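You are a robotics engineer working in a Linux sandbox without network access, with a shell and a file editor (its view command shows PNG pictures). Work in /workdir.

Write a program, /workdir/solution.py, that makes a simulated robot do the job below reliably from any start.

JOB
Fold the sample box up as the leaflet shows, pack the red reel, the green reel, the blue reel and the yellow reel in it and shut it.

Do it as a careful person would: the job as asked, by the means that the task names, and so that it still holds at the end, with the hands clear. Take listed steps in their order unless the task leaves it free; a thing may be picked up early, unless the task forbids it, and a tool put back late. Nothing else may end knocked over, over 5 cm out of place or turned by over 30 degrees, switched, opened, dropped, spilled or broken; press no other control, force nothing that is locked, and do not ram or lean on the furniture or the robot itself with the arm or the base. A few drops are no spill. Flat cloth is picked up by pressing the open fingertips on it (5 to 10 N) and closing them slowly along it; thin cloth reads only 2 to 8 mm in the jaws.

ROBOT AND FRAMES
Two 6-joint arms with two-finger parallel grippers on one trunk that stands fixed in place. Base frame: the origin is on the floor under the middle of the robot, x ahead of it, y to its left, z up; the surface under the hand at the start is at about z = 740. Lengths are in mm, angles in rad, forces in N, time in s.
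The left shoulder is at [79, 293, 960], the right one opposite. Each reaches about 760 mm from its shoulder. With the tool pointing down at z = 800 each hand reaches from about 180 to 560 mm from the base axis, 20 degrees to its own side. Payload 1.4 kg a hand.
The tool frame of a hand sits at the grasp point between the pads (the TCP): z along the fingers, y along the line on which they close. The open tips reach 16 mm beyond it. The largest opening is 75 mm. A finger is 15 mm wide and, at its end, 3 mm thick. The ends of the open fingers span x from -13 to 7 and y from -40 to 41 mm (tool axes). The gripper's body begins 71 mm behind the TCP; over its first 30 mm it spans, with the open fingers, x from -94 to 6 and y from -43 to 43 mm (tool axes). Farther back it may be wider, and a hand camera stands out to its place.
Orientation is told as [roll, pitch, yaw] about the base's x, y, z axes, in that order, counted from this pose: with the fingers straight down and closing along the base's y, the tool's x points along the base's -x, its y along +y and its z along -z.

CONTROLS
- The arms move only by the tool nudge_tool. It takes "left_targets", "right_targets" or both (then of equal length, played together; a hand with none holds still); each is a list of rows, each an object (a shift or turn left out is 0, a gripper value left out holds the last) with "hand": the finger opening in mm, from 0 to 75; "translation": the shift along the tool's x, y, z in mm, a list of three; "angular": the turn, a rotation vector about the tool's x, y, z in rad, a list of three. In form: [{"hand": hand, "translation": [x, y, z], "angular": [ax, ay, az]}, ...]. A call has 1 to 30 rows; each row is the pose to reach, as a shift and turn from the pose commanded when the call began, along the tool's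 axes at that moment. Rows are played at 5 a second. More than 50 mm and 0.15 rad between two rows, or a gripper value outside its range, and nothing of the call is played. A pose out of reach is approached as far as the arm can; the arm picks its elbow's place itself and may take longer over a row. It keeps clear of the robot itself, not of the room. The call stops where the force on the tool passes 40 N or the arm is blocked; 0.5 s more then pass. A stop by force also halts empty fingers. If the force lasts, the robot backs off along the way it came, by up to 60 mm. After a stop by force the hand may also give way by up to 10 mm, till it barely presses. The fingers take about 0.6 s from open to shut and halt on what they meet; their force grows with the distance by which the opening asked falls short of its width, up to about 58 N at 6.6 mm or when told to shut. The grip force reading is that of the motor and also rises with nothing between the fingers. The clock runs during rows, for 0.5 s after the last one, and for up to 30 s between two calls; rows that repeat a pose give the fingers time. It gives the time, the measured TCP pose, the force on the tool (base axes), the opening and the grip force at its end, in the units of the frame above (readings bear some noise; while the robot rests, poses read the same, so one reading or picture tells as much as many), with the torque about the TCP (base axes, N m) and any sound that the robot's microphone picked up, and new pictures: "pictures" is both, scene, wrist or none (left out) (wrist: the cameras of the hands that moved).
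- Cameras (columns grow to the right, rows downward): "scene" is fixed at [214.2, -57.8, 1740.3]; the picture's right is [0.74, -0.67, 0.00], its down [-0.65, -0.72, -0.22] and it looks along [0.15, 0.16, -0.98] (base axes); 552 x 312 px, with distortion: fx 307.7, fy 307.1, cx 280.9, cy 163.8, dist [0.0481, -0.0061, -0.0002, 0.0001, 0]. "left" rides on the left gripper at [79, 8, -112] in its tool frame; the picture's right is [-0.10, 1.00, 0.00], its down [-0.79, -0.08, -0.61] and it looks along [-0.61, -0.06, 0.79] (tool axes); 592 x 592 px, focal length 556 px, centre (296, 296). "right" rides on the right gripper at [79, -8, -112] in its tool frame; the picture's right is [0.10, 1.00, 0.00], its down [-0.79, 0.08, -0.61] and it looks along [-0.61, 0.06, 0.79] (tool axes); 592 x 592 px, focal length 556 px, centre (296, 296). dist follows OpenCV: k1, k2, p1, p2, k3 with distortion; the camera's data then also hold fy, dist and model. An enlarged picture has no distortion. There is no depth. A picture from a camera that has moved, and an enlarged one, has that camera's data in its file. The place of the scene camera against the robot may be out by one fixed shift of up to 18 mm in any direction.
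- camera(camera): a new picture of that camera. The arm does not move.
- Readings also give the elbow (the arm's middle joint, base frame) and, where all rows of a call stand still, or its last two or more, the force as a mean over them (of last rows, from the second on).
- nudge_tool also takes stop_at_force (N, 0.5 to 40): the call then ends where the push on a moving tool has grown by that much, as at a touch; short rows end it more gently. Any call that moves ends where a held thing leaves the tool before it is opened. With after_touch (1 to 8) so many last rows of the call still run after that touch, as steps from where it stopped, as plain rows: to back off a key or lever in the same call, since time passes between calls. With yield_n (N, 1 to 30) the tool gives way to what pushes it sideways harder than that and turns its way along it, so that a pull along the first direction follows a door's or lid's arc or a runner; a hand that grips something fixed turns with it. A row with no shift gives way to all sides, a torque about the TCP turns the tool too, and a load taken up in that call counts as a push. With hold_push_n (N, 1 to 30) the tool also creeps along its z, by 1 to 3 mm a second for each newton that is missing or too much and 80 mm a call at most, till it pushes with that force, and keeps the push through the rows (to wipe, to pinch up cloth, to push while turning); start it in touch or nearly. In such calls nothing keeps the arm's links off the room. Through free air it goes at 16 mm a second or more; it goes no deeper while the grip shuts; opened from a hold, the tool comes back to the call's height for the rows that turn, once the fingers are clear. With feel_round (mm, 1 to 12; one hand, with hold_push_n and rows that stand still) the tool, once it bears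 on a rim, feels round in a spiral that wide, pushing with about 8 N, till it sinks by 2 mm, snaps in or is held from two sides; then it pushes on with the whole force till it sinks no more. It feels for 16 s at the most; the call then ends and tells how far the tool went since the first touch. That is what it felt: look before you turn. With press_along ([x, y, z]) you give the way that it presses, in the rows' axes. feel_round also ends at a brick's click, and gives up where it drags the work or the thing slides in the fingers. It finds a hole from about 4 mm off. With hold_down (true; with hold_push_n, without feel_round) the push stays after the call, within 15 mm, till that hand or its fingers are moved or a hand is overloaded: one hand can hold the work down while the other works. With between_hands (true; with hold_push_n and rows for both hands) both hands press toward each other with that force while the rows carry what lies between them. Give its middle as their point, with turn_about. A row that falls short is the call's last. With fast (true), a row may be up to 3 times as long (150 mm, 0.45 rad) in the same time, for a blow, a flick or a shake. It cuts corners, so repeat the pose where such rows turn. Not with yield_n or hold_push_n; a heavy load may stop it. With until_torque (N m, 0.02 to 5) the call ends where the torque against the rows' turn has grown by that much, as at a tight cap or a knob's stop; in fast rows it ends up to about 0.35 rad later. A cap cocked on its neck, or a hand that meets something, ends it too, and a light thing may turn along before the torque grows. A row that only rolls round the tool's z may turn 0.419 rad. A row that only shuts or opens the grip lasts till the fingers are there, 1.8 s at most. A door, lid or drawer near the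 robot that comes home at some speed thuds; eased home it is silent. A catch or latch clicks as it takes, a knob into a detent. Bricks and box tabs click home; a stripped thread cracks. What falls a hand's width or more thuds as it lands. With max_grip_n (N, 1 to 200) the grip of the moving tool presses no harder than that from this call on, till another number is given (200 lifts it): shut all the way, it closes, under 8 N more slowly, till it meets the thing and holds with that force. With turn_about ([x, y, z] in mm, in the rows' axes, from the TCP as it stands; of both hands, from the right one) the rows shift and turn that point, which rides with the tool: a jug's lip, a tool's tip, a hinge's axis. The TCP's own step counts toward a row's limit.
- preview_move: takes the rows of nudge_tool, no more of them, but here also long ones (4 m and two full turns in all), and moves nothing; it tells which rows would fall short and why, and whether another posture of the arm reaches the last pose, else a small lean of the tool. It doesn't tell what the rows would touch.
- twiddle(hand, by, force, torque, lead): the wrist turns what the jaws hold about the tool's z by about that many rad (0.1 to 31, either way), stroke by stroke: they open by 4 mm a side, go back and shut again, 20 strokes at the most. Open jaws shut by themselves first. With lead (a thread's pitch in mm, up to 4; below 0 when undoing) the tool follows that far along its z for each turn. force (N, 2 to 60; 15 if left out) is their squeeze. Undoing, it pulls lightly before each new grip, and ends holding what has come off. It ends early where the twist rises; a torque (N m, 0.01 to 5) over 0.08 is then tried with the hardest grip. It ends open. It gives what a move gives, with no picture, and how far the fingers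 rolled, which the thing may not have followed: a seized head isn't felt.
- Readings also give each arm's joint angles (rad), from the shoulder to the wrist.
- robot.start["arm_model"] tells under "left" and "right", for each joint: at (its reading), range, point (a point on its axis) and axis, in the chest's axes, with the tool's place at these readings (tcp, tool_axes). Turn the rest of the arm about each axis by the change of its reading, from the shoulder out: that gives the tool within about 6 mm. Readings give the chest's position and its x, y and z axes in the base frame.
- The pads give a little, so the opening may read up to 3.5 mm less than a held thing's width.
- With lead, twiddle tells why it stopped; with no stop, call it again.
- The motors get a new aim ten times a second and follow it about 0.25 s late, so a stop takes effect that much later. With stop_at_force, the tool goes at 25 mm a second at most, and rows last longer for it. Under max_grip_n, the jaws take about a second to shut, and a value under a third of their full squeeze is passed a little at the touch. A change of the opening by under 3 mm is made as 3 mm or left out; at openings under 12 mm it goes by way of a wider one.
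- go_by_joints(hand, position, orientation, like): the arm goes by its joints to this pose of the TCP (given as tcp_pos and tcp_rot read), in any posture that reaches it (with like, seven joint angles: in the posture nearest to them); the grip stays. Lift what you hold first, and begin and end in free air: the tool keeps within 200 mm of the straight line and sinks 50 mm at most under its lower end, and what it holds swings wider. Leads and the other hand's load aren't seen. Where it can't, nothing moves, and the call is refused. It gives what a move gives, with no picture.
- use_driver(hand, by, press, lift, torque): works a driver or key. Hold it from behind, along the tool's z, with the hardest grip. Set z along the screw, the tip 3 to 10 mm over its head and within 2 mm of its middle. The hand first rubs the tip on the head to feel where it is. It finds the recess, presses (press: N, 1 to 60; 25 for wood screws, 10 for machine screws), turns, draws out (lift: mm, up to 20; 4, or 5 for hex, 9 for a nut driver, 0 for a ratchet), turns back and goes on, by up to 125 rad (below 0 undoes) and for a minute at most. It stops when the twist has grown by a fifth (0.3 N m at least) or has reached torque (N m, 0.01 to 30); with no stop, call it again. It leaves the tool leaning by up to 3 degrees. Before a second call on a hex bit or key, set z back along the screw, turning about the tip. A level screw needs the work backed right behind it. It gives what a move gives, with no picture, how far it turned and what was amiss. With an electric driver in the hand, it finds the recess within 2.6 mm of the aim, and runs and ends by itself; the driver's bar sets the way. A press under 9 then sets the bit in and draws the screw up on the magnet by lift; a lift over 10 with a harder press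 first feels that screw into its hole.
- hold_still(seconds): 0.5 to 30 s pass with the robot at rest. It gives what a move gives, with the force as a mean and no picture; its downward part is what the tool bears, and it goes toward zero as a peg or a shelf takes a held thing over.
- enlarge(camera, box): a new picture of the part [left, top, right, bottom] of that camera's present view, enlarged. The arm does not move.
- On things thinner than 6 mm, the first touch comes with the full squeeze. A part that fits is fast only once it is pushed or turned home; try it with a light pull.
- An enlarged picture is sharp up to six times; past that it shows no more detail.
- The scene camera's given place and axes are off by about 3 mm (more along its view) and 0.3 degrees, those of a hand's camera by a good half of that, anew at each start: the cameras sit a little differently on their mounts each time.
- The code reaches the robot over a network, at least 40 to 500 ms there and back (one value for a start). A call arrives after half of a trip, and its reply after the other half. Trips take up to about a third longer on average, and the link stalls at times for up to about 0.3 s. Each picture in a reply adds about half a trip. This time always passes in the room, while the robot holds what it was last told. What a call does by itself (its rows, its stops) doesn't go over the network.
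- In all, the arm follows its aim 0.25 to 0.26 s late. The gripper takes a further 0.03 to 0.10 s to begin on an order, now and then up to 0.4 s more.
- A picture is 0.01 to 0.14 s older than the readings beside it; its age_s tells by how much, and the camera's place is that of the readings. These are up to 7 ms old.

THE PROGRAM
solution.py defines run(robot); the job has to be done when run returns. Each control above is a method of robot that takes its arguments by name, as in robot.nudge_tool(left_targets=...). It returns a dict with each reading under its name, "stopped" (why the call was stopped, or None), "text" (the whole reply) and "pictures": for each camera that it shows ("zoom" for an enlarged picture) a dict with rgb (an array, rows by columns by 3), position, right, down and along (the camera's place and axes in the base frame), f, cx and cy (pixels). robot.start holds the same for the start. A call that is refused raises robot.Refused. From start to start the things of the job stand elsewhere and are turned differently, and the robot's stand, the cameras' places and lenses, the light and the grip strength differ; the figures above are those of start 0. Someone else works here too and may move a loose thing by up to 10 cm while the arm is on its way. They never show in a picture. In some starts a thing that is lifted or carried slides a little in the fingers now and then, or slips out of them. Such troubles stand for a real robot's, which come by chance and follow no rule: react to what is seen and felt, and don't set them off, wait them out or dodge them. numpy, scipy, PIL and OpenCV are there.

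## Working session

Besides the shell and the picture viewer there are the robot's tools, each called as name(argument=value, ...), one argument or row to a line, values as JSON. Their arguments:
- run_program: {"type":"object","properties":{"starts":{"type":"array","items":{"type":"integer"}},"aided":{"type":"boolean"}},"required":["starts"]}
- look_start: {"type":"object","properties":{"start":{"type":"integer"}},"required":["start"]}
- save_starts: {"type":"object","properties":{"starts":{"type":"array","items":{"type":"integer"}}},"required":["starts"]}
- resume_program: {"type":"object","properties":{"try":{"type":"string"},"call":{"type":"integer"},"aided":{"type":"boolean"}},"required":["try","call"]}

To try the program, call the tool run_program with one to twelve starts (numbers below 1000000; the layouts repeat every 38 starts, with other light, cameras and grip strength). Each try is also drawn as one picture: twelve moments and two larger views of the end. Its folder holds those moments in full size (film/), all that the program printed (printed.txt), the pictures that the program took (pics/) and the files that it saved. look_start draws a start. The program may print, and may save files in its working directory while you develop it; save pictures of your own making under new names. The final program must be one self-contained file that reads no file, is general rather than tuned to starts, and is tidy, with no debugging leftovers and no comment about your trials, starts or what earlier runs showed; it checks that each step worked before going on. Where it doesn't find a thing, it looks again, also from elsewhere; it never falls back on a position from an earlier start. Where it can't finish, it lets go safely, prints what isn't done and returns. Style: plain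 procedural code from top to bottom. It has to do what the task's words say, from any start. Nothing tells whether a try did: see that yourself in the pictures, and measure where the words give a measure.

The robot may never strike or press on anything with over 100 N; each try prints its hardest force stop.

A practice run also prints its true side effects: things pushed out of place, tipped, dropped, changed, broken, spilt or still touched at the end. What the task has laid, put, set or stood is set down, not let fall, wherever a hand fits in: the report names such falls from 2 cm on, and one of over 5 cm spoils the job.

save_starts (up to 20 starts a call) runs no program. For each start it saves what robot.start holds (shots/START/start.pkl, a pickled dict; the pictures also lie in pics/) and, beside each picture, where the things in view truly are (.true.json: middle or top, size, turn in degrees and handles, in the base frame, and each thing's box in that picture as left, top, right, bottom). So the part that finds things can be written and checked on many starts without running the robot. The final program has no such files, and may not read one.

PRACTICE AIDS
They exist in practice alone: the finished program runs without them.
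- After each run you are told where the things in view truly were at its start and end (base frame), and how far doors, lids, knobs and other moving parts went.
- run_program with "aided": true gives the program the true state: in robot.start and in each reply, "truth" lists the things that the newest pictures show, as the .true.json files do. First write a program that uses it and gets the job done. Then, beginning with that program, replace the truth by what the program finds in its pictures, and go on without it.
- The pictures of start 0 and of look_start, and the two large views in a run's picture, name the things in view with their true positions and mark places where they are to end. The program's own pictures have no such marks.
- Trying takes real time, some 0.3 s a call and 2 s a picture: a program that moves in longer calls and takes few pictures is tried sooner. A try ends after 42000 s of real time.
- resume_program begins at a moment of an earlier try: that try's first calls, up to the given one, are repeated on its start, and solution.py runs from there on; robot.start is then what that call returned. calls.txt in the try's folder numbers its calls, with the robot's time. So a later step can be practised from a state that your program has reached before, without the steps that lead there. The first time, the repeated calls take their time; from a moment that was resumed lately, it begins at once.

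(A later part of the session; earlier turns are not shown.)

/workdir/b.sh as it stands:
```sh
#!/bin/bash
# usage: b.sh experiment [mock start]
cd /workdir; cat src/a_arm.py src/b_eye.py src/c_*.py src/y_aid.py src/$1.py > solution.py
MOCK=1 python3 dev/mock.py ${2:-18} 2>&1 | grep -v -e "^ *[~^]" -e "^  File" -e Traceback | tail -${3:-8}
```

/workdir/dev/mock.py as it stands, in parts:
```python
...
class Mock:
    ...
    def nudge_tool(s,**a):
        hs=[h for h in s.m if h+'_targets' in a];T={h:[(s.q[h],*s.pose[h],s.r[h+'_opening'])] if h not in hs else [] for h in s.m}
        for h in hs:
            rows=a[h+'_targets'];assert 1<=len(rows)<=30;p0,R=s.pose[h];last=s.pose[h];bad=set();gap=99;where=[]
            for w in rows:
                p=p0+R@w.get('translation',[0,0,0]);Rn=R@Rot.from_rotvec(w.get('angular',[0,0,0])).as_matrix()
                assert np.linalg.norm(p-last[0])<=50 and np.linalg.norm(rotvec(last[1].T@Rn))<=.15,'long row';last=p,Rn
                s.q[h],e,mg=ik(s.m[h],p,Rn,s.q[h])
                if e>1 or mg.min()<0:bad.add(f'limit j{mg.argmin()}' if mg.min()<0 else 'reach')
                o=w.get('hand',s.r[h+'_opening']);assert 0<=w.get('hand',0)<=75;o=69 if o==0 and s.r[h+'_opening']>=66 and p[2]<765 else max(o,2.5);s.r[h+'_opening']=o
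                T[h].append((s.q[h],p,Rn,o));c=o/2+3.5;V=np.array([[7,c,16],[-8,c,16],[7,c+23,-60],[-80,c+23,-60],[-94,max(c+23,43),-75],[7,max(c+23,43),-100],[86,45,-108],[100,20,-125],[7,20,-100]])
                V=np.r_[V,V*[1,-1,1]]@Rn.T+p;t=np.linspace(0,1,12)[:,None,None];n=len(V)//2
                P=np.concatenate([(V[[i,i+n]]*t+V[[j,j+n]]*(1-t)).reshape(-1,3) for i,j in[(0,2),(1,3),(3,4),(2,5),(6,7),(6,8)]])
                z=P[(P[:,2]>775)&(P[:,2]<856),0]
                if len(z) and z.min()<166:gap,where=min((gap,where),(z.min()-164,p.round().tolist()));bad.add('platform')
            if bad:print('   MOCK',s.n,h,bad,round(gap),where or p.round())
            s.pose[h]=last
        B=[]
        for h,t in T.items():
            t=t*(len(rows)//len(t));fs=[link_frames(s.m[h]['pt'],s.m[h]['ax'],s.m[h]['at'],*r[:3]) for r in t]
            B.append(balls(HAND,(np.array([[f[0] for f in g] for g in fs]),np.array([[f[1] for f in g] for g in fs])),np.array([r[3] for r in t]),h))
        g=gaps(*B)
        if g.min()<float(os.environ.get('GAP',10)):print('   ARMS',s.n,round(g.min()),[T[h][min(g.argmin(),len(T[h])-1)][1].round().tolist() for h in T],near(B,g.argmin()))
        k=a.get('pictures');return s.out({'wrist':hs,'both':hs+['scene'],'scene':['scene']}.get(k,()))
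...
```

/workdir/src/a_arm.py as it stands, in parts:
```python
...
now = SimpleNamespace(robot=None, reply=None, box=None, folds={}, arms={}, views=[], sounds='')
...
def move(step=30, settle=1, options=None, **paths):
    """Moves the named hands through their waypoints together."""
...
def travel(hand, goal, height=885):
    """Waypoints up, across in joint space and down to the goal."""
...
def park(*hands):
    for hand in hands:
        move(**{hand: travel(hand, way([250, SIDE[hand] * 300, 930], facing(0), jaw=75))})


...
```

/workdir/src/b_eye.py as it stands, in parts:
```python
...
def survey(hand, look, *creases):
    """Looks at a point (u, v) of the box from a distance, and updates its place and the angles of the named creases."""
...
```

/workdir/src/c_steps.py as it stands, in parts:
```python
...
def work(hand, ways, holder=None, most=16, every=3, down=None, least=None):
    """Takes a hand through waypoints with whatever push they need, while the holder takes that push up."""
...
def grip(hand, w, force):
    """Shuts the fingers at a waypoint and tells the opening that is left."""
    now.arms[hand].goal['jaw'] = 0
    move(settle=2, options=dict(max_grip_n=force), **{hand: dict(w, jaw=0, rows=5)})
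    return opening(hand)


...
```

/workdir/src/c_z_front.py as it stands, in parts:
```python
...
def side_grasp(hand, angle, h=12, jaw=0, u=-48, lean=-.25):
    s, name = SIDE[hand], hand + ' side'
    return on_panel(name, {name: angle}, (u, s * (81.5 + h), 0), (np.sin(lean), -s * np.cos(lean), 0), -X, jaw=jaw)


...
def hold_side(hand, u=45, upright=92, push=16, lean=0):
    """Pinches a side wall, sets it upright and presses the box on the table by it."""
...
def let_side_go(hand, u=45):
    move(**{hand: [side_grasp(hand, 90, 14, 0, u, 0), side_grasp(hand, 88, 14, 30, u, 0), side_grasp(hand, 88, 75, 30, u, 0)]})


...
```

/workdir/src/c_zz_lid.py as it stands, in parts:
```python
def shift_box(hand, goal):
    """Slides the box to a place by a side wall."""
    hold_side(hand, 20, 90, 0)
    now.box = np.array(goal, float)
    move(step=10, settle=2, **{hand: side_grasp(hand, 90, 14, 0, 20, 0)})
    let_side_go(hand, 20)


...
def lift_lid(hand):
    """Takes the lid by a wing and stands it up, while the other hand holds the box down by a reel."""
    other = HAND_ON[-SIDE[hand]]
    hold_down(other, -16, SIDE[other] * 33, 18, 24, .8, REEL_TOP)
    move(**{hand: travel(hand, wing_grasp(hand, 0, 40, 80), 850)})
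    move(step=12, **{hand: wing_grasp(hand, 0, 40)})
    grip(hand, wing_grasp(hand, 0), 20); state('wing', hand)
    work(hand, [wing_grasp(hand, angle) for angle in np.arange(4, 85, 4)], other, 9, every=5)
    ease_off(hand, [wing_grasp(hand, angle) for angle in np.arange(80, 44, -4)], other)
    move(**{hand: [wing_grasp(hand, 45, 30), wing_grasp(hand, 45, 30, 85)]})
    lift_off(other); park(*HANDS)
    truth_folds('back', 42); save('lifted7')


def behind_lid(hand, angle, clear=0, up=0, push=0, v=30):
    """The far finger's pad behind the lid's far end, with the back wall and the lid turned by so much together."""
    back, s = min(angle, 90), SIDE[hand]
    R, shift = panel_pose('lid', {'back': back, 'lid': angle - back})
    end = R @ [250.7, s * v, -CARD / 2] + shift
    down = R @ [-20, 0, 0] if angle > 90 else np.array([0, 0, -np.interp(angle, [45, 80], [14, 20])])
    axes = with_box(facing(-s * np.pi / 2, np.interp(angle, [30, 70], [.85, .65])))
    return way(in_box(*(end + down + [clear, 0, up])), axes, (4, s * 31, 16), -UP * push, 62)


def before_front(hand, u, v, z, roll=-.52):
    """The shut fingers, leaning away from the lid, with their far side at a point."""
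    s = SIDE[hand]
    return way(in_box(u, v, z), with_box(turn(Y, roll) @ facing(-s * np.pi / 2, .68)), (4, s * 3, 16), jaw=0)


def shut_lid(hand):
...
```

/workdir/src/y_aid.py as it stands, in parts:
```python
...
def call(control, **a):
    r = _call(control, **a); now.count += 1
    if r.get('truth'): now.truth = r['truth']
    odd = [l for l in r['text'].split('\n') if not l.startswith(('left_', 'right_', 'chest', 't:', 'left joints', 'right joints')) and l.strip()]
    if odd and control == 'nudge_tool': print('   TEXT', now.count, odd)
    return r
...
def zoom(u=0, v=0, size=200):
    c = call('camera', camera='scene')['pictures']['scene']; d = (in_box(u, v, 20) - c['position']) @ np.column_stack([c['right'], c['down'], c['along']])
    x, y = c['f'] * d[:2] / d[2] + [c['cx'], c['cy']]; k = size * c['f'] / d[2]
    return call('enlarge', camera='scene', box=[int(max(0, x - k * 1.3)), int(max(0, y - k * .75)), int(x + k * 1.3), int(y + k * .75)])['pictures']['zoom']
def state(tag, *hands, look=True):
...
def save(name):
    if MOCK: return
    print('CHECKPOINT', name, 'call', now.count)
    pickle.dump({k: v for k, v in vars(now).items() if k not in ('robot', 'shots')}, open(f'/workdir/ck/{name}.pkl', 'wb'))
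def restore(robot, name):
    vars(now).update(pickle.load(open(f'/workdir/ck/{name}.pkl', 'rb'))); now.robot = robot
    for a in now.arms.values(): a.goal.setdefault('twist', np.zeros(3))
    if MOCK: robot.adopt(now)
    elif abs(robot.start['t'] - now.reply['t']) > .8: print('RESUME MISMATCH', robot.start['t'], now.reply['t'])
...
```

resume_program(
  try="085_start7",
  call=323,
  aided=true,
)

```text
start 7: the program crashed; ended at 1078 s after 218 calls; force stops 0; side effects: none; picture: runs/088_start7/film.png
truly, at the start (base frame, mm): sample box middle [306.0, -21.0, 741.0], turned -90.0 degrees; reel middle [336.0, 304.0, 754.0], turned 93.0 degrees; sample box inside top [307.0, -21.0, 743.0], turned -90.0 degrees; reel middle [246.0, 299.0, 754.0], turned 93.0 degrees; reel middle [303.0, -382.0, 754.0], turned -19.0 degrees; reel middle [332.0, -297.0, 754.0], turned -19.0 degrees; sample box left side middle [305.0, 85.0, 741.0], turned to -0.0 degrees (shut 90.0, open 0.0); sample box right back ear middle [401.0, -126.0, 741.0], turned to 0.0 degrees (shut 90.0, open 0.0); sample box right side middle [306.0, -126.0, 741.0], turned to -0.0 degrees (shut 90.0, open 0.0); sample box left back ear middle [400.0, 85.0, 741.0], turned to 0.0 degrees (shut 90.0, open 0.0); sample box left front ear middle [207.0, 84.0, 741.0], turned to -0.0 degrees (shut 90.0, open 0.0); sample box back wall middle [401.0, -20.0, 741.0], turned to -0.0 degrees (shut 90.0, open 0.0); sample box right lid wing middle [495.0, -115.0, 741.0], turned to 0.0 degrees (shut 90.0, open 0.0); sample box right front ear middle [209.0, -127.0, 741.0], turned to -0.0 degrees (shut 90.0, open 0.0); sample box front wall middle [210.0, -21.0, 741.0], turned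 to -0.0 degrees (shut 90.0, open 0.0); second sample tray middle [318.0, -340.0, 746.0], turned -19.0 degrees
truly, at the end (base frame, mm): sample box middle [317.0, -16.0, 741.0], turned -93.0 degrees; reel middle [351.0, 12.0, 753.0], turned 84.0 degrees; sample box inside top [319.0, -16.0, 743.0], turned -93.0 degrees; reel middle [298.0, 18.0, 753.0], turned -178.0 degrees; reel middle [357.0, -51.0, 753.0], turned 37.0 degrees; reel middle [291.0, -52.0, 753.0], turned -21.0 degrees; sample box wall top middle [249.0, -12.0, 790.0], turned to 87.3 degrees (shut 90.0, open 0.0); sample box inner wall middle [252.0, -13.0, 766.0], turned to 91.9 degrees (shut 90.0, open 0.0); sample box front wall middle [245.0, -12.0, 766.0], turned to 89.4 degrees (shut 90.0, open 0.0); sample box left front ear middle [251.0, 40.0, 766.0], turned to 89.6 degrees (shut 90.0, open 0.0); sample box left side middle [321.0, 66.0, 766.0], turned to 89.5 degrees (shut 90.0, open 0.0); sample box right side middle [313.0, -97.0, 766.0], turned to 89.6 degrees (shut 90.0, open 0.0); sample box left back ear middle [389.0, 35.0, 766.0], turned to 88.1 degrees (shut 90.0, open 0.0); sample box right back ear middle [383.0, -74.0, 766.0], turned to 88.1 degrees (shut 90.0, open 0.0); sample box back wall middle [409.0, -20.0, 753.0], turned to 29.7 degrees (shut 90.0, open 0.0); first sample tray middle [291.0, 301.0, 746.0], turned 93.0 degrees
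truly, parts that move: sample box left side turns from 90 (shut) to 0 (open) degrees: -0 at the start, -0 to 89.5 on the way, 89.5 at the end; sample box right back ear turns from 90 (shut) to 0 (open) degrees: 0 at the start, 0 to 94.6 on the way, 88.1 at the end; sample box right side turns from 90 (shut) to 0 (open) degrees: -0 at the start, -0 to 89.8 on the way, 89.6 at the end; sample box left back ear turns from 90 (shut) to 0 (open) degrees: 0 at the start, 0 to 94.8 on the way, 88.1 at the end; sample box left front ear turns from 90 (shut) to 0 (open) degrees: -0 at the start, -0 to 89.6 on the way, 89.6 at the end; sample box back wall turns from 90 (shut) to 0 (open) degrees: -0 at the start, -0.2 to 75.5 on the way, 29.7 at the end; sample box right lid wing turns from 90 (shut) to 0 (open) degrees: 0 at the start, 0 to 160.3 on the way, 92.7 at the end; sample box right front ear turns from 90 (shut) to 0 (open) degrees: -0 at the start, -0 to 89.6 on the way, 89.6 at the end
] o52.8 g20 | 351,4,742 y0 t0  
put #447 l e[-4,2,-3] F[-2,2,2] o52.8 g21 | 351,4,742 y0 t0  
grip #460 l e[-4,-1,-3] F[-2,1,2] o52.8 g23 | 351,4,741 y0 t0 lbe=91 
put #464 l e[-3,3,-2] F[-2,0,1] o52.8 g23 | 351,4,741 y0 t0  
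grip #477 r e[-3,2,-4] F[0,0,1] o52.8 g21 | 351,4,741 y0 t0  
put #481 r e[-4,-2,-2] F[-3,-2,2] o52.8 g21 | 351,4,741 y0 t0  
grip #492 r e[-4,-1,-3] F[0,-1,2] o52.8 g22 | 351,4,741 y0 t0  
put #496 r e[-3,0,-1] F[-3,-2,3] o52.8 g22 | 351,4,741 y0 t0 rbe=89 
CHECKPOINT packed7 call 501
wing #507 l e[-1,3,-3] F[-2,1,2] o2.3 g24 | 351,4,741 y0 t0 inner=92 
w [176.  75.  35.] [-0.  -0.2  0.3] #509 l e[-1,5,-7] F[8,-3,-3] o2.3 g25 | 351,4,741 y0 t0  
w [158.  75.  68.] [-2.6 -1.2  5.7] #515 l e[-3,4,-3] F[6,-1,-6] o2.7 g23 | 351,4,741 y0 t0 lid=-6 
w [130.  75.  94.] [-2.9 -2.8  7.3] #521 l e[-2,4,-3] F[4,2,-7] o2.7 g23 | 352,3,741 y-1 t0 lid=-9 
w [ 95.  75. 108.] [-2.9 -2.3  7. ] #527 l e[2,1,2] F[5,-1,-8] o2.7 g23 | 352,3,744 y-1 t1 back=66 lw=90 
w [ 57.  75. 110.] [-0.3 -2.2  4.7] #533 l e[-5,-17,-3] F[3,-4,-8] o2.7 g22 | 316,-17,741 y-2 t0 back=68 lbe=88 lw=86 lid=-2 
now #539 | 316,-17,741 y-2 t0  
CHECKPOINT lifted7 call 539
   TEXT 541 ["right hand out of reach, approached as far as the arm can: row 10 (row 10: the arm would meet the robot's body; short by 11.0 mm and 0.0 rad)"]
Traceback (most recent call last):
  File "solution.py", line 1270, in run
    lift_lid('left'); shut_lid('left'); park('left'); zoom(); state('end')
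                      ~~~~~~~~^^^^^^^^
  File "solution.py", line 1126, in shut_lid
    move(step=12, **{other: travel(other, before_front(other, -83, s * 10, 70), 850) + [before_front(other, -83, s * 10, 36), before_front(other, -75, s * 10, 36)]})
    ~~~~^^^^^^^^^^^^^^^^^^^^^^^^^^^^^^^^^^^^^^^^^^^^^^^^^^^^^^^^^^^^^^^^^^^^^^^^^^^^^^^^^^^^^^^^^^^^^^^^^^^^^^^^^^^^^^^^^^^^^^^^^^^^^^^^^^^^^^^^^^^^^^^^^^^^^^^^^^^^^
  File "solution.py", line 212, in move
    play({hand: path[first:first + 30] for hand, path in fine.items()}, options or {})
    ~~~~^^^^^^^^^^^^^^^^^^^^^^^^^^^^^^^^^^^^^^^^^^^^^^^^^^^^^^^^^^^^^^^^^^^^^^^^^^^^^^
  File "solution.py", line 229, in play
    raise Trouble(f"a move was cut short: {reply['stopped'] or 'out of reach'}")
<run_path>.Trouble: a move was cut short: out of reach
```

```bash
cd /workdir; sed -i 's/grip(hand, wing_grasp(hand, 0), 20)/grip(hand, wing_grasp(hand, 0), 8)/; s/np.arange(4, 85, 4)\], other, 9, every=5)/np.arange(4, 81, 4)], other, 5, every=3)/; s/np.arange(80, 44, -4)/np.arange(76, 38, -4)/; s/wing_grasp(hand, 45, 30), wing_grasp(hand, 45, 30, 85)/wing_grasp(hand, 38, 30), wing_grasp(hand, 38, 30, 85)/; s/truth_folds(.back., 42)/truth_folds("back", 33)/' src/c_zz_lid.py
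cat > src/e5.py <<'E'
def run(robot):
    restore(robot, 'packed7')
    lift_lid('left'); shut_lid('left'); park('left'); zoom(); state('end')
E
./b.sh e5 7 5
```

```text
mock ok 93 calls
```

resume_program(
  try="088_start7",
  call=501,
  aided=true,
)

```text
start 7: the program crashed; ended at 1078 s after 41 calls; force stops 0; side effects: none; picture: runs/089_start7/film.png
truly, at the start (base frame, mm): sample box middle [306.0, -21.0, 741.0], turned -90.0 degrees; reel middle [336.0, 304.0, 754.0], turned 93.0 degrees; sample box inside top [307.0, -21.0, 743.0], turned -90.0 degrees; reel middle [246.0, 299.0, 754.0], turned 93.0 degrees; reel middle [303.0, -382.0, 754.0], turned -19.0 degrees; reel middle [332.0, -297.0, 754.0], turned -19.0 degrees; sample box left side middle [305.0, 85.0, 741.0], turned to -0.0 degrees (shut 90.0, open 0.0); sample box right back ear middle [401.0, -126.0, 741.0], turned to 0.0 degrees (shut 90.0, open 0.0); sample box right side middle [306.0, -126.0, 741.0], turned to -0.0 degrees (shut 90.0, open 0.0); sample box left back ear middle [400.0, 85.0, 741.0], turned to 0.0 degrees (shut 90.0, open 0.0); sample box left front ear middle [207.0, 84.0, 741.0], turned to -0.0 degrees (shut 90.0, open 0.0); sample box back wall middle [401.0, -20.0, 741.0], turned to -0.0 degrees (shut 90.0, open 0.0); sample box right lid wing middle [495.0, -115.0, 741.0], turned to 0.0 degrees (shut 90.0, open 0.0); sample box right front ear middle [209.0, -127.0, 741.0], turned to -0.0 degrees (shut 90.0, open 0.0); sample box front wall middle [210.0, -21.0, 741.0], turned to -0.0 degrees (shut 90.0, open 0.0); second sample tray middle [318.0, -340.0, 746.0], turned -19.0 degrees
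truly, at the end (base frame, mm): sample box middle [350.0, 4.0, 741.0], turned -90.0 degrees; reel middle [388.0, 38.0, 753.0], turned 92.0 degrees; sample box inside top [352.0, 4.0, 743.0], turned -90.0 degrees; reel middle [330.0, 39.0, 753.0], turned -175.0 degrees; reel middle [392.0, -30.0, 753.0], turned 42.0 degrees; reel middle [338.0, -28.0, 753.0], turned -17.0 degrees; sample box wall top middle [282.0, 4.0, 790.0], turned to 87.2 degrees (shut 90.0, open 0.0); sample box front wall middle [279.0, 4.0, 766.0], turned to 89.4 degrees (shut 90.0, open 0.0); sample box inner wall middle [286.0, 4.0, 766.0], turned to 91.9 degrees (shut 90.0, open 0.0); sample box right side middle [351.0, -77.0, 766.0], turned to 89.6 degrees (shut 90.0, open 0.0); sample box left side middle [350.0, 86.0, 766.0], turned to 89.5 degrees (shut 90.0, open 0.0); sample box left back ear middle [418.0, 59.0, 766.0], turned to 91.4 degrees (shut 90.0, open 0.0); sample box right back ear middle [420.0, -50.0, 766.0], turned to 88.7 degrees (shut 90.0, open 0.0); sample box back wall middle [443.0, 5.0, 754.0], turned to 31.1 degrees (shut 90.0, open 0.0); first sample tray middle [291.0, 301.0, 746.0], turned 93.0 degrees; sample box lid middle [521.0, 6.0, 800.0], turned to -0.5 degrees (shut 90.0, open 0.0)
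truly, parts that move: sample box left side turns from 90 (shut) to 0 (open) degrees: -0 at the start, -0 to 89.5 on the way, 89.5 at the end; sample box right back ear turns from 90 (shut) to 0 (open) degrees: 0 at the start, 0 to 94.4 on the way, 88.7 at the end; sample box right side turns from 90 (shut) to 0 (open) degrees: -0 at the start, -0 to 89.7 on the way, 89.6 at the end; sample box left back ear turns from 90 (shut) to 0 (open) degrees: 0 at the start, 0 to 94.7 on the way, 91.4 at the end; sample box left front ear turns from 90 (shut) to 0 (open) degrees: -0 at the start, -0 to -0 on the way, -0 at the end; sample box back wall turns from 90 (shut) to 0 (open) degrees: -0 at the start, -0.2 to 76.9 on the way, 31.1 at the end; sample box right lid wing turns from 90 (shut) to 0 (open) degrees: 0 at the start, 0 to 160.3 on the way, 92.8 at the end; sample box right front ear turns from 90 (shut) to 0 (open) degrees: -0 at the start, -0 to -0 on the way, -0 at the end
wing #507 l e[-4,4,-5] F[3,-2,2] o2.7 g9 | 351,4,741 y0 t0  
w [173.  75.  42.] [-0.2 -0.4  1.8] #510 l e[-3,5,-6] F[6,-2,-4] o2.7 g10 | 351,4,741 y0 t0 back=8 
w [163.  75.  62.] [-0.6 -1.2  4. ] #514 l e[-3,2,-3] F[6,-1,-5] o2.7 g9 | 352,3,741 y-1 t0 back=21 lw=90 
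w [148.  75.  80.] [-0.4 -1.   4.9] #518 l e[-1,0,-3] F[5,-3,-6] o2.7 g9 | 353,2,741 y-1 t0 back=33 
w [130.  75.  94.] [-0.8 -0.2  4.9] #522 l e[-2,0,-3] F[4,-3,-6] o2.7 g10 | 353,2,741 y-1 t0 back=46 
w [110.  75. 104.] [-0.7  0.2  4.9] #526 l e[-2,0,-3] F[4,-2,-6] o2.7 g9 | 353,2,741 y-1 t0 back=57 lid=-2 
w [ 87.  75. 110.] [-1.5  0.3  4.8] #530 l e[-1,3,-4] F[6,-2,-4] o2.7 g10 | 352,3,741 y0 t0 back=67 
w [ 64.  75. 111.] [-2.  -0.5  4.6] #534 l e[1,5,-2] F[6,-1,-6] o2.7 g9 | 350,4,741 y0 t0 back=77 
now #540 | 350,4,741 y0 t0  
CHECKPOINT lifted7 call 540
   TEXT 542 ["right hand out of reach, approached as far as the arm can: row 9 (row 9: the arm would meet the robot's body; short by 10.0 mm and 0.0 rad)"]
Traceback (most recent call last):
  File "solution.py", line 1266, in run
    lift_lid('left'); shut_lid('left'); park('left'); zoom(); state('end')
                      ~~~~~~~~^^^^^^^^
  File "solution.py", line 1126, in shut_lid
    move(step=12, **{other: travel(other, before_front(other, -83, s * 10, 70), 850) + [before_front(other, -83, s * 10, 36), before_front(other, -75, s * 10, 36)]})
    ~~~~^^^^^^^^^^^^^^^^^^^^^^^^^^^^^^^^^^^^^^^^^^^^^^^^^^^^^^^^^^^^^^^^^^^^^^^^^^^^^^^^^^^^^^^^^^^^^^^^^^^^^^^^^^^^^^^^^^^^^^^^^^^^^^^^^^^^^^^^^^^^^^^^^^^^^^^^^^^^^
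  File "solution.py", line 212, in move
    play({hand: path[first:first + 30] for hand, path in fine.items()}, options or {})
    ~~~~^^^^^^^^^^^^^^^^^^^^^^^^^^^^^^^^^^^^^^^^^^^^^^^^^^^^^^^^^^^^^^^^^^^^^^^^^^^^^^
  File "solution.py", line 229, in play
    raise Trouble(f"a move was cut short: {reply['stopped'] or 'out of reach'}")
<run_path>.Trouble: a move was cut short: out of reach
```

```bash
cd /workdir; python3 - <<'E'
s=open('src/c_zz_lid.py').read()
s=s.replace("hold_side(hand, 20, 90, 0)","hold_side(hand, -20, 90, 0)").replace("side_grasp(hand, 90, 14, 0, 20, 0)","side_grasp(hand, 90, 14, 0, -20, 0)").replace("let_side_go(hand, 20)","let_side_go(hand, -20)")
s=s.replace("np.interp(angle, [30, 70], [.85, .65])","np.interp(angle, [30, 80], [.95, .65])")
open('src/c_zz_lid.py','w').write(s)
s=open('dev/mock.py').read()
s=s.replace("[-94,max(c+23,43),-75],[7,max(c+23,43),-100]","[-94,max(c+23,43),-75],[7,72,-100]")
open('dev/mock.py','w').write(s)
E
cat > src/e5.py <<'E'
def run(robot):
    restore(robot, 'lifted7'); now.folds['back'] = 31
    shift_box('left', (374, 0, 0)); survey('left', (-5, 0, 135)); park('left'); state('shifted'); save('far7')
    shut_lid('left'); park('left'); zoom(); state('end')
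E
GAP=15 ./b.sh e5 7 9 | cut -c1-200
```

```text
   ARMS 44 15 [[345.0, 40.0, 899.0], [289.0, 9.0, 788.0]] ([(3, -24, 23, -29), (3, -84, 65, -62)], [288.0, 37.0, 936.0])
mock ok 72 calls
```

resume_program(
  try="089_start7",
  call=540,
  aided=true,
)

```text
start 7: the program ran to its end; ended at 1194 s after 99 calls; force stops 0; side effects: sample box is still touched; picture: runs/090_start7/film.png
truly, at the start (base frame, mm): sample box middle [306.0, -21.0, 741.0], turned -90.0 degrees; reel middle [336.0, 304.0, 754.0], turned 93.0 degrees; sample box inside top [307.0, -21.0, 743.0], turned -90.0 degrees; reel middle [246.0, 299.0, 754.0], turned 93.0 degrees; reel middle [303.0, -382.0, 754.0], turned -19.0 degrees; reel middle [332.0, -297.0, 754.0], turned -19.0 degrees; sample box left side middle [305.0, 85.0, 741.0], turned to -0.0 degrees (shut 90.0, open 0.0); sample box right back ear middle [401.0, -126.0, 741.0], turned to 0.0 degrees (shut 90.0, open 0.0); sample box right side middle [306.0, -126.0, 741.0], turned to -0.0 degrees (shut 90.0, open 0.0); sample box left back ear middle [400.0, 85.0, 741.0], turned to 0.0 degrees (shut 90.0, open 0.0); sample box left front ear middle [207.0, 84.0, 741.0], turned to -0.0 degrees (shut 90.0, open 0.0); sample box back wall middle [401.0, -20.0, 741.0], turned to -0.0 degrees (shut 90.0, open 0.0); sample box right lid wing middle [495.0, -115.0, 741.0], turned to 0.0 degrees (shut 90.0, open 0.0); sample box right front ear middle [209.0, -127.0, 741.0], turned to -0.0 degrees (shut 90.0, open 0.0); sample box front wall middle [210.0, -21.0, 741.0], turned to -0.0 degrees (shut 90.0, open 0.0); second sample tray middle [318.0, -340.0, 746.0], turned -19.0 degrees
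truly, at the end (base frame, mm): sample box middle [228.0, -324.0, 801.0], turned -173.0 degrees; reel middle [279.0, -360.0, 773.0], turned -19.0 degrees; sample box inside top [229.0, -326.0, 802.0], turned -173.0 degrees; reel middle [273.0, -306.0, 773.0], turned 101.0 degrees; reel middle [223.0, -370.0, 827.0], turned -59.0 degrees; reel middle [237.0, -322.0, 809.0], turned -95.0 degrees; sample box right side middle [186.0, -329.0, 875.0], turned to 89.3 degrees (shut 90.0, open 0.0); sample box wall top middle [253.0, -252.0, 836.0], turned to 87.7 degrees (shut 90.0, open 0.0); sample box inner wall middle [237.0, -258.0, 819.0], turned to 91.5 degrees (shut 90.0, open 0.0); sample box front wall middle [236.0, -251.0, 819.0], turned to 89.4 degrees (shut 90.0, open 0.0); sample box right back ear middle [214.0, -397.0, 856.0], turned to 84.8 degrees (shut 90.0, open 0.0); sample box left front ear middle [274.0, -250.0, 783.0], turned to 89.6 degrees (shut 90.0, open 0.0); sample box back wall middle [249.0, -413.0, 812.0], turned to 36.8 degrees (shut 90.0, open 0.0); sample box right lid wing middle [253.0, -468.0, 920.0], turned to 92.6 degrees (shut 90.0, open 0.0); sample box left side middle [303.0, -315.0, 762.0], turned to 89.3 degrees (shut 90.0, open 0.0); sample box left back ear middle [293.0, -387.0, 781.0], turned to 85.3 degrees (shut 90.0, open 0.0)
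truly, parts that move: sample box left side turns from 90 (shut) to 0 (open) degrees: -0 at the start, -0 to 89.6 on the way, 89.3 at the end; sample box right back ear turns from 90 (shut) to 0 (open) degrees: 0 at the start, 0 to 90 on the way, 84.8 at the end; sample box right side turns from 90 (shut) to 0 (open) degrees: -0 at the start, -0 to 89.7 on the way, 89.3 at the end; sample box left back ear turns from 90 (shut) to 0 (open) degrees: 0 at the start, 0 to 91.4 on the way, 85.3 at the end; sample box left front ear turns from 90 (shut) to 0 (open) degrees: -0 at the start, -0 to 89.6 on the way, 89.6 at the end; sample box back wall turns from 90 (shut) to 0 (open) degrees: -0 at the start, -0 to 76.9 on the way, 36.8 at the end; sample box right lid wing turns from 90 (shut) to 0 (open) degrees: 0 at the start, 0 to 92.8 on the way, 92.6 at the end; sample box right front ear turns from 90 (shut) to 0 (open) degrees: -0 at the start, -0 to -0 on the way, -0 at the end
INT far7 call 550
behind #555 l e[-3,2,-10] F[14,-2,-3] o61.9 g0 r e[2,3,1] F[-2,-2,3] o14.8 g22 | 361,5,743 y0 t1 lw=89 lid=-0 
w [204.  30. 109.] [-0.2 -0.2  0.8] #560 l e[2,0,3] F[6,0,1] o61.9 g0 | 361,5,743 y0 t1  
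w [175.  30. 132.] [-0.6 -0.6 -0.4] #565 l e[0,-1,0] F[6,-2,0] o61.9 g0 | 361,5,743 y0 t1 lid=3 
w [143.  30. 148.] [-0.5 -0.2  0.3] #570 l e[-1,1,-1] F[3,1,0] o61.9 g1 | 361,5,744 y0 t2 lid=4 
w [107.  30. 157.] [-0.8 -0.4  0.4] #575 l e[2,-1,2] F[6,-1,1] o61.9 g0 | 361,5,744 y0 t2 lid=6 
w [ 71.  30. 161.] [-0.8 -0.   0.2] #580 l e[0,-2,1] F[5,0,2] o61.9 g0 | 361,6,745 y0 t3  
w [ 48.  30. 158.] [-0.8  0.3 -0.1] #585 l e[-1,1,-1] F[6,-1,1] o61.9 g0 | 361,6,745 y0 t3  
w [ 26.  30. 151.] [-1.  -0.2 -0.6] #590 l e[3,0,2] F[5,-2,1] o61.9 g0 | 361,6,746 y0 t3 lid=16 
w [  6.  30. 139.] [-1.1 -0.1 -0.9] #595 l e[-1,-1,0] F[4,0,0] o61.9 g1 | 361,6,746 y0 t4 lid=31 
alone #597 l e[-2,-1,0] F[5,-2,0] o61.9 g0 | 351,-50,754 y1 t10 lid=21 
CHECKPOINT over7 call 597
w [ -2.  30. 133.] [-0.9  0.  -1. ] #599 l e[-6,8,-8] F[5,-1,0] o61.9 g0 | 351,-50,754 y1 t10  
w [-14.  33. 121.] [-0.4 -1.2 -0.3] #603 l e[-1,0,1] F[3,0,1] o61.9 g0 | 351,-52,756 y0 t11  
w [-23.  37. 107.] [ 0.1 -1.9 -1.5] #607 l e[1,-1,1] F[4,1,1] o61.9 g0 | 352,-53,755 y0 t11  
w [-31.  40.  92.] [-0.  -1.7 -1.7] #611 l e[2,-3,3] F[-1,3,2] o61.9 g0 | 352,-54,755 y0 t11 lid=25 
guide #613 l e[2,-3,3] F[-1,2,2] o61.9 g0 r e[-12,-10,-15] F[-4,-2,-1] o11.8 g21 | 369,-66,767 y-1 t9 back=44 
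CHECKPOINT guide7 call 613
w [-32.  40.  89.] [ 0.1 -1.7 -2.3] #615 l e[-4,-1,-5] F[1,2,2] o61.9 g0 | 369,-66,768 y-1 t9  
w [-34.  40.  83.] [-0.2 -0.5 -0.2] #617 l e[-2,-1,-1] F[0,0,2] o61.9 g0 | 369,-66,768 y-1 t9  
w [-36.  40.  78.] [-0.2 -0.1  0.3] #619 l e[-3,0,-1] F[2,1,1] o61.9 g0 | 369,-66,768 y-1 t9  
w [-37.  40.  72.] [-0.  -0.   0.5] #621 l e[0,1,1] F[2,0,1] o61.9 g0 | 369,-66,768 y-1 t9  
w [-38.  40.  68.] [ 0.1 -0.3  0.1] #625 l e[0,0,0] F[1,0,2] o61.9 g0 | 228,-324,801 y-83 t44 back=37 lbe=85 rbe=85 
w [-39.  40.  63.] [ 0.  -0.2  0.3] #627 l e[0,-1,1] F[1,2,1] o61.9 g0 | 228,-324,801 y-83 t44  
w [-39.  40.  57.] [ 0.2 -0.4 -0.3] #629 l e[0,-1,0] F[2,0,2] o61.9 g0 | 228,-324,801 y-83 t44  
w [-40.  40.  51.] [ 0.3 -0.4 -0.3] #631 l e[0,0,0] F[0,1,2] o61.9 g0 | 228,-324,801 y-83 t44  
pressed #633 l e[-31,31,-31] F[0,0,0] o61.9 g0 | 228,-324,801 y-83 t44  
CHECKPOINT pressed7 call 633
off #635 l e[1,3,0] F[0,-1,-4] o61.9 g0 | 228,-324,801 y-83 t44  
end #639 | 228,-324,801 y-83 t43
```

```bash
cd /workdir; head -8 runs/090_start7/printed.txt | cut -c1-150; python3 - <<'E'
s=open('src/c_zz_lid.py').read()
s=s.replace("    move(step=12, **{other: travel(other, before_front","    grip(other, now.arms[other].goal, 200)\n    move(step=12, **{other: travel(other, before_front")
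open('src/c_zz_lid.py','w').write(s)
E
cat > src/e5.py <<'E'
def run(robot):
    restore(robot, 'far7')
    shut_lid('left'); park('left'); zoom(); state('end')
E
./b.sh e5 7 9 | cut -c1-200
```

```text
  . fit 126 126 [370.83  -1.98  -1.05]
shifted #550 | 363,2,741 y0 t0 inner=92 
CHECKPOINT far7 call 550
behind #555 l e[-3,2,-10] F[14,-2,-3] o61.9 g0 r e[2,3,1] F[-2,-2,3] o14.8 g22 | 361,5,743 y0 t1 lw=89 lid=-0 
w [204.  30. 109.] [-0.2 -0.2  0.8] #560 l e[2,0,3] F[6,0,1] o61.9 g0 | 361,5,743 y0 t1  
w [175.  30. 132.] [-0.6 -0.6 -0.4] #565 l e[0,-1,0] F[6,-2,0] o61.9 g0 | 361,5,743 y0 t1 lid=3 
w [143.  30. 148.] [-0.5 -0.2  0.3] #570 l e[-1,1,-1] F[3,1,0] o61.9 g1 | 361,5,744 y0 t2 lid=4 
w [107.  30. 157.] [-0.8 -0.4  0.4] #575 l e[2,-1,2] F[6,-1,1] o61.9 g0 | 361,5,744 y0 t2 lid=6 
mock ok 64 calls
```

resume_program(
  try="090_start7",
  call=550,
  aided=true,
)

```text
start 7: the program ran to its end; ended at 1194 s after 90 calls; force stops 0; side effects: none; picture: runs/091_start7/film.png
truly, at the start (base frame, mm): sample box middle [306.0, -21.0, 741.0], turned -90.0 degrees; reel middle [336.0, 304.0, 754.0], turned 93.0 degrees; sample box inside top [307.0, -21.0, 743.0], turned -90.0 degrees; reel middle [246.0, 299.0, 754.0], turned 93.0 degrees; reel middle [303.0, -382.0, 754.0], turned -19.0 degrees; reel middle [332.0, -297.0, 754.0], turned -19.0 degrees; sample box left side middle [305.0, 85.0, 741.0], turned to -0.0 degrees (shut 90.0, open 0.0); sample box right back ear middle [401.0, -126.0, 741.0], turned to 0.0 degrees (shut 90.0, open 0.0); sample box right side middle [306.0, -126.0, 741.0], turned to -0.0 degrees (shut 90.0, open 0.0); sample box left back ear middle [400.0, 85.0, 741.0], turned to 0.0 degrees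 (shut 90.0, open 0.0); sample box left front ear middle [207.0, 84.0, 741.0], turned to -0.0 degrees (shut 90.0, open 0.0); sample box back wall middle [401.0, -20.0, 741.0], turned to -0.0 degrees (shut 90.0, open 0.0); sample box right lid wing middle [495.0, -115.0, 741.0], turned to 0.0 degrees (shut 90.0, open 0.0); sample box right front ear middle [209.0, -127.0, 741.0], turned to -0.0 degrees (shut 90.0, open 0.0); sample box front wall middle [210.0, -21.0, 741.0], turned to -0.0 degrees (shut 90.0, open 0.0); second sample tray middle [318.0, -340.0, 746.0], turned -19.0 degrees
truly, at the end (base frame, mm): sample box middle [363.0, -2.0, 741.0], turned -87.0 degrees; reel middle [400.0, 33.0, 753.0], turned 94.0 degrees; sample box inside top [365.0, -2.0, 743.0], turned -87.0 degrees; reel middle [341.0, 32.0, 753.0], turned -173.0 degrees; reel middle [405.0, -34.0, 753.0], turned 44.0 degrees; reel middle [351.0, -35.0, 753.0], turned -15.0 degrees; first sample tray middle [291.0, 301.0, 746.0], turned 93.0 degrees; second sample tray middle [318.0, -340.0, 746.0], turned -19.0 degrees; sample box right side middle [368.0, -83.0, 766.0], turned to 89.6 degrees (shut 90.0, open 0.0); sample box left side middle [359.0, 80.0, 766.0], turned to 89.6 degrees (shut 90.0, open 0.0); sample box left lid wing middle [442.0, 80.0, 846.0], turned to 90.7 degrees (shut 90.0, open 0.0); sample box right lid wing middle [451.0, -73.0, 846.0], turned to 92.1 degrees (shut 90.0, open 0.0); sample box wall top middle [295.0, -6.0, 790.0], turned to 87.2 degrees (shut 90.0, open 0.0); sample box front wall middle [292.0, -6.0, 766.0], turned to 89.4 degrees (shut 90.0, open 0.0); sample box inner wall middle [299.0, -6.0, 766.0], turned to 91.9 degrees (shut 90.0,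 open 0.0); sample box left back ear middle [429.0, 57.0, 766.0], turned to 89.4 degrees (shut 90.0, open 0.0)
truly, parts that move: sample box left side turns from 90 (shut) to 0 (open) degrees: -0 at the start, -0 to 89.6 on the way, 89.6 at the end; sample box right back ear turns from 90 (shut) to 0 (open) degrees: 0 at the start, 0 to 90 on the way, 89.4 at the end; sample box right side turns from 90 (shut) to 0 (open) degrees: -0 at the start, -0 to 89.6 on the way, 89.6 at the end; sample box left back ear turns from 90 (shut) to 0 (open) degrees: 0 at the start, 0 to 91.4 on the way, 89.4 at the end; sample box left front ear turns from 90 (shut) to 0 (open) degrees: -0 at the start, -0 to -0 on the way, -0 at the end; sample box back wall turns from 90 (shut) to 0 (open) degrees: -0 at the start, -0 to 90.6 on the way, 48.2 at the end; sample box right lid wing turns from 90 (shut) to 0 (open) degrees: 0 at the start, 0 to 92.8 on the way, 92.1 at the end; sample box right front ear turns from 90 (shut) to 0 (open) degrees: -0 at the start, -0 to -0 on the way, -0 at the end
d #556 l e[0,0,-7] F[13,-2,-3] o61.9 g0 r e[-3,2,-3] F[-3,-3,1] o0.0 g42 | 363,2,741 y-1 t0 back=30 
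w [204.  30. 109.] [-0.1 -0.1  0.5] #561 l e[1,2,0] F[6,-1,-2] o61.9 g0 | 364,2,741 y0 t0 back=41 lid=1 
w [175.  30. 132.] [-0.3 -0.3  0.2] #566 l e[1,0,1] F[6,-1,0] o61.9 g0 | 364,2,741 y0 t0 back=52 lid=3 
w [143.  30. 148.] [-0.4 -0.3 -0.1] #571 l e[-1,0,-2] F[8,-1,1] o61.9 g0 | 364,2,741 y-1 t0 back=63 lid=5 
w [107.  30. 157.] [-0.8 -0.1  0.9] #576 l e[2,1,1] F[6,-1,0] o61.9 g1 | 364,2,741 y0 t0 back=73 
w [ 71.  30. 161.] [-0.8 -0.4  0.3] #581 l e[1,-1,1] F[6,-1,0] o61.9 g0 | 364,2,741 y0 t0 back=84 lid=8 
w [ 48.  30. 158.] [-0.7  0.1  0. ] #586 l e[2,-1,1] F[6,-2,1] o61.9 g0 | 364,3,741 y0 t0 back=90 
w [ 26.  30. 151.] [-1.2 -0.2 -0.6] #591 l e[1,0,0] F[5,-2,2] o61.9 g0 | 364,3,741 y0 t0 lid=22 
w [  6.  30. 139.] [-0.9 -0.2 -0.9] #596 l e[-1,-1,0] F[4,-1,1] o61.9 g0 | 364,3,741 y0 t0 lid=35 
alone #598 l e[-1,-1,0] F[4,-1,1] o61.9 g0 | 364,3,741 y0 t0  
CHECKPOINT over7 call 598
w [ -2.  30. 133.] [-0.9 -0.  -0.7] #600 l e[0,-1,1] F[6,-1,0] o61.9 g0 | 364,3,741 y0 t0 lid=40 
w [-14.  33. 121.] [-0.8  0.5 -0.5] #604 l e[-1,0,-1] F[4,-1,0] o61.9 g1 | 364,4,741 y1 t0 lid=48 
w [-23.  37. 107.] [-0.5  0.2 -0.7] #608 l e[-1,2,0] F[5,-1,0] o61.9 g1 | 364,4,741 y1 t0 lid=57 
w [-31.  40.  92.] [-0.1 -0.7 -1.9] #612 l e[0,0,0] F[0,0,1] o61.9 g0 | 364,4,741 y1 t0 lid=65 
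guide #614 l e[0,0,0] F[-1,1,1] o61.9 g0 r e[-6,0,-6] F[-4,-2,1] o0.0 g42 | 364,4,741 y1 t0 tuck=100 
CHECKPOINT guide7 call 614
w [-32.  40.  89.] [ 0.  -0.7 -2. ] #616 l e[2,-1,0] F[1,0,3] o61.9 g0 | 366,3,741 y2 t0 lid=68 tuck=96 
w [-34.  40.  83.] [-0.3 -0.4 -1.5] #618 l e[0,0,-2] F[2,1,3] o61.9 g0 lid=72 tuck=93 
w [-36.  40.  78.] [-0.8  0.3 -0.2] #620 l e[3,0,3] F[2,2,4] o61.9 g1 back=89 lid=74 tuck=91 
w [-37.  40.  72.] [-0.8 -0.2 -1. ] #622 l e[8,0,8] F[-2,4,8] o61.9 g0 back=86 lid=77 tuck=87 
w [-38.  40.  68.] [-0.5 -1.7 -3.9] #626 l e[10,-1,13] F[-1,5,13] o61.9 g0 | 366,3,741 y2 t0  
w [-39.  40.  63.] [ 0.1 -2.1 -4.5] #628 l e[15,-10,19] F[-1,3,13] o61.9 g0 | 371,-6,741 y2 t0  
w [-39.  40.  57.] [ 0.3 -1.8 -4.7] #630 l e[16,-11,25] F[-4,5,18] o61.9 g0 | 371,-6,741 y2 t0  
w [-40.  40.  51.] [ 0.6 -1.7 -4.6] #632 l e[31,-23,29] F[1,0,9] o61.9 g1 | 377,-14,741 y2 t0  
pressed #634 l e[32,-23,29] F[0,0,14] o61.9 g1 | 377,-14,741 y2 t0  
CHECKPOINT pressed7 call 634
off #636 l e[1,0,1] F[-1,-1,-3] o61.9 g0 | 363,-2,741 y3 t0 lid=64 tuck=85 
end #640 | 363,-2,741 y3 t0 lbe=89
```

```bash
cd /workdir; cat > src/e5.py <<'E'
def run(robot):
    restore(robot, 'over7'); hand, other, s = 'left', 'right', 1
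    work(hand, [behind_lid(hand, angle, np.interp(angle, [145, 158], [0, 5]), v=v) for angle, v in zip(np.linspace(132, 158, 10), np.linspace(30, 40, 10))], None, 4, every=9)
    move(step=8, **{other: [before_front(other, -85, -s * 45, 70), before_front(other, -47, -s * 45, 70)]}); state('guide', hand, other); save('guide7')
    work(hand, [behind_lid(hand, angle, 5, v=40) for angle in np.arange(160, 171, 2.5)], None, 4, every=1)
    move(step=8, **{other: [before_front(other, -85, -s * 45, 70)]}); state('left', hand, other); park(other)
    work(hand, [behind_lid(hand, angle, np.interp(angle, [170, 178], [5, 0]), v=40) for angle in np.arange(172, 181, 2)], None, 5, every=1)
    move(**{hand: dict(behind_lid(hand, 180, push=6, v=40), rows=5)}); state('pressed', hand); save('pressed7')
    move(step=8, **{hand: [behind_lid(hand, 180, v=40), behind_lid(hand, 180, up=60, v=40)]}); state('off', hand)
    park('left'); zoom(); state('end')
E
./b.sh e5 7 9 | cut -c1-200
```

```text
mock ok 28 calls
```

resume_program(
  try="091_start7",
  call=598,
  aided=true,
)

```text
start 7: the program ran to its end; ended at 1197 s after 45 calls; force stops 0; side effects: none; picture: runs/092_start7/film.png
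truly, at the start (base frame, mm): sample box middle [306.0, -21.0, 741.0], turned -90.0 degrees; reel middle [336.0, 304.0, 754.0], turned 93.0 degrees; sample box inside top [307.0, -21.0, 743.0], turned -90.0 degrees; reel middle [246.0, 299.0, 754.0], turned 93.0 degrees; reel middle [303.0, -382.0, 754.0], turned -19.0 degrees; reel middle [332.0, -297.0, 754.0], turned -19.0 degrees; sample box left side middle [305.0, 85.0, 741.0], turned to -0.0 degrees (shut 90.0, open 0.0); sample box right back ear middle [401.0, -126.0, 741.0], turned to 0.0 degrees (shut 90.0, open 0.0); sample box right side middle [306.0, -126.0, 741.0], turned to -0.0 degrees (shut 90.0, open 0.0); sample box left back ear middle [400.0, 85.0, 741.0], turned to 0.0 degrees (shut 90.0, open 0.0); sample box left front ear middle [207.0, 84.0, 741.0], turned to -0.0 degrees (shut 90.0, open 0.0); sample box back wall middle [401.0, -20.0, 741.0], turned to -0.0 degrees (shut 90.0, open 0.0); sample box right lid wing middle [495.0, -115.0, 741.0], turned to 0.0 degrees (shut 90.0, open 0.0); sample box right front ear middle [209.0, -127.0, 741.0], turned to -0.0 degrees (shut 90.0, open 0.0); sample box front wall middle [210.0, -21.0, 741.0], turned to -0.0 degrees (shut 90.0, open 0.0); second sample tray middle [318.0, -340.0, 746.0], turned -19.0 degrees
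truly, at the end (base frame, mm): sample box middle [369.0, 6.0, 741.0], turned -85.0 degrees; reel middle [404.0, 42.0, 753.0], turned 96.0 degrees; sample box inside top [371.0, 6.0, 743.0], turned -85.0 degrees; reel middle [345.0, 40.0, 753.0], turned -171.0 degrees; reel middle [411.0, -25.0, 753.0], turned 46.0 degrees; reel middle [357.0, -27.0, 753.0], turned -13.0 degrees; first sample tray middle [291.0, 301.0, 746.0], turned 93.0 degrees; second sample tray middle [318.0, -340.0, 746.0], turned -19.0 degrees; sample box left side middle [362.0, 88.0, 766.0], turned to 89.6 degrees (shut 90.0, open 0.0); sample box left lid wing middle [430.0, 89.0, 842.0], turned to 90.7 degrees (shut 90.0, open 0.0); sample box right side middle [377.0, -75.0, 766.0], turned to 89.6 degrees (shut 90.0, open 0.0); sample box right lid wing middle [444.0, -63.0, 842.0], turned to 92.6 degrees (shut 90.0, open 0.0); sample box wall top middle [301.0, 0.0, 790.0], turned to 87.2 degrees (shut 90.0, open 0.0); sample box lid flap middle [421.0, 11.0, 905.0], turned to 85.3 degrees (shut 90.0, open 0.0); sample box front wall middle [298.0, 0.0, 766.0], turned to 89.4 degrees (shut 90.0, open 0.0); sample box inner wall middle [305.0, 0.0, 766.0], turned to 91.9 degrees (shut 90.0, open 0.0)
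truly, parts that move: sample box left side turns from 90 (shut) to 0 (open) degrees: -0 at the start, -0 to 89.6 on the way, 89.6 at the end; sample box right back ear turns from 90 (shut) to 0 (open) degrees: 0 at the start, 0 to 90.1 on the way, 88.9 at the end; sample box right side turns from 90 (shut) to 0 (open) degrees: -0 at the start, -0 to 89.6 on the way, 89.6 at the end; sample box left back ear turns from 90 (shut) to 0 (open) degrees: 0 at the start, 0 to 91.4 on the way, 89.4 at the end; sample box left front ear turns from 90 (shut) to 0 (open) degrees: -0 at the start, -0 to -0 on the way, -0 at the end; sample box back wall turns from 90 (shut) to 0 (open) degrees: -0 at the start, -0 to 90.6 on the way, 50.3 at the end; sample box right lid wing turns from 90 (shut) to 0 (open) degrees: 0 at the start, 0 to 92.7 on the way, 92.6 at the end; sample box right front ear turns from 90 (shut) to 0 (open) degrees: -0 at the start, -0 to -0 on the way, -0 at the end
w [ -2.  30. 133.] [-0.9 -0.  -0.7] #600 l e[0,-1,0] F[5,-2,1] o61.9 g0 | 364,4,741 y0 t0 lid=39 
w [-26.  40.  92.] [-0.1 -0.1 -1. ] #610 l e[-2,0,-2] F[2,0,3] o61.9 g1 | 363,4,741 y1 t0 lid=66 
guide #612 l e[-1,-1,-2] F[1,-1,2] o61.9 g0 r e[-7,0,-5] F[-5,-2,1] o0.0 g42 | 365,5,741 y2 t0 tuck=109 
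CHECKPOINT guide7 call 612
w [-27.  40.  89.] [-0.3  0.4 -0.1] #614 l e[0,0,0] F[1,2,3] o61.9 g1 | 365,5,741 y2 t0 lid=68 
w [-29.  40.  84.] [-0.3  0.4 -0.1] #616 l e[3,0,3] F[1,0,2] o61.9 g0 | 366,5,741 y2 t0 back=89 lid=70 
w [-30.  40.  80.] [-0.3  0.1 -0.8] #618 l e[2,0,1] F[0,0,4] o61.9 g0 | 367,5,741 y3 t0 lid=73 tuck=105 
w [-32.  40.  75.] [-0.4 -0.  -1. ] #620 l e[2,0,2] F[1,0,3] o61.9 g1 | 368,5,741 y4 t0 lid=75 tuck=103 
w [-33.  40.  70.] [-0.5 -0.2 -1.5] #622 l e[1,1,-1] F[1,0,3] o61.9 g0 back=90 lid=78 tuck=97 
left #624 l e[1,1,-1] F[2,0,3] o61.9 g1 r e[1,-2,-2] F[3,2,-2] o0.0 g42  
w [-35.  40.  66.] [-0.7 -0.1 -1.1] #627 l e[-1,2,-3] F[-1,2,2] o61.9 g0 lid=82 
w [-36.  40.  63.] [-0.8  0.1 -0.3] #629 l e[-1,2,-1] F[2,0,3] o61.9 g0 tuck=96 
w [-38.  40.  59.] [-0.8 -0.2 -0.3] #631 l e[-1,2,-1] F[2,0,3] o61.9 g0 lid=84 
w [-39.  40.  55.] [-0.8 -0.3 -0.3] #633 l e[-1,2,-1] F[0,2,3] o61.9 g0 lid=87 tuck=93 
w [-40.  40.  51.] [-0.8 -0.5 -0.3] #635 l e[-1,1,-1] F[2,0,2] o61.9 g0 lid=88 
pressed #637 l e[-5,4,-8] F[2,0,6] o61.9 g0 lid=92 
CHECKPOINT pressed7 call 637
off #639 l e[2,2,1] F[-1,-1,-2] o61.9 g0 | 369,6,741 y5 t0 back=84 lid=67 tuck=85 
end #643 | 369,6,741 y5 t0
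```

```bash
cd /workdir; grep -l -i "heard" runs/*/printed.txt | tr '\n' ' '; grep -h -i "heard" runs/07[5-9]*/printed.txt runs/08*/printed.txt runs/09*/printed.txt | cut -c1-220 | head; grep -n -i "click" runs/092_start7/calls.txt | head -3; cat > src/e5.py <<'E'
def run(robot):
    restore(robot, 'pressed7'); hand, other, s = 'left', 'right', 1
    move(**{hand: dict(behind_lid(hand, 180, push=20, v=40), rows=5)}); state('hard', hand); zoom(0, 0, 90)
    for _ in range(4): call('hold_still', seconds=30)
    state('waited', hand)
    move(**{hand: dict(behind_lid(hand, 180, push=0, v=40), rows=6)}); state('level', hand); zoom(0, 0, 90)
    for _ in range(2): call('hold_still', seconds=30)
    for up in 5, 10, 20, 40, 70:
        move(step=3, **{hand: [behind_lid(hand, 180, up=up, v=40)]}); state('up %d' % up, hand)
    park('left'); zoom(); state('end')
E
./b.sh e5 7 9 | cut -c1-200
```

```text
runs/075_start7/printed.txt runs/076_start7/printed.txt runs/077_start7/printed.txt    TEXT 258 ['heard: click, click']
   TEXT 256 ['heard: click, click']
rolled #257 l e[13,-3,2] F[-5,2,9] o14.1 g25 | 388,-21,741 y0 t0 inner=100 lfe=90 top=80 heard: click, click
   TEXT 256 ['heard: click, click']
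rolled #257 l e[13,-3,2] F[-5,1,9] o14.1 g24 | 388,-21,741 y0 t0 inner=100 lfe=90 top=80 heard: click, click
mock ok 20 calls
```

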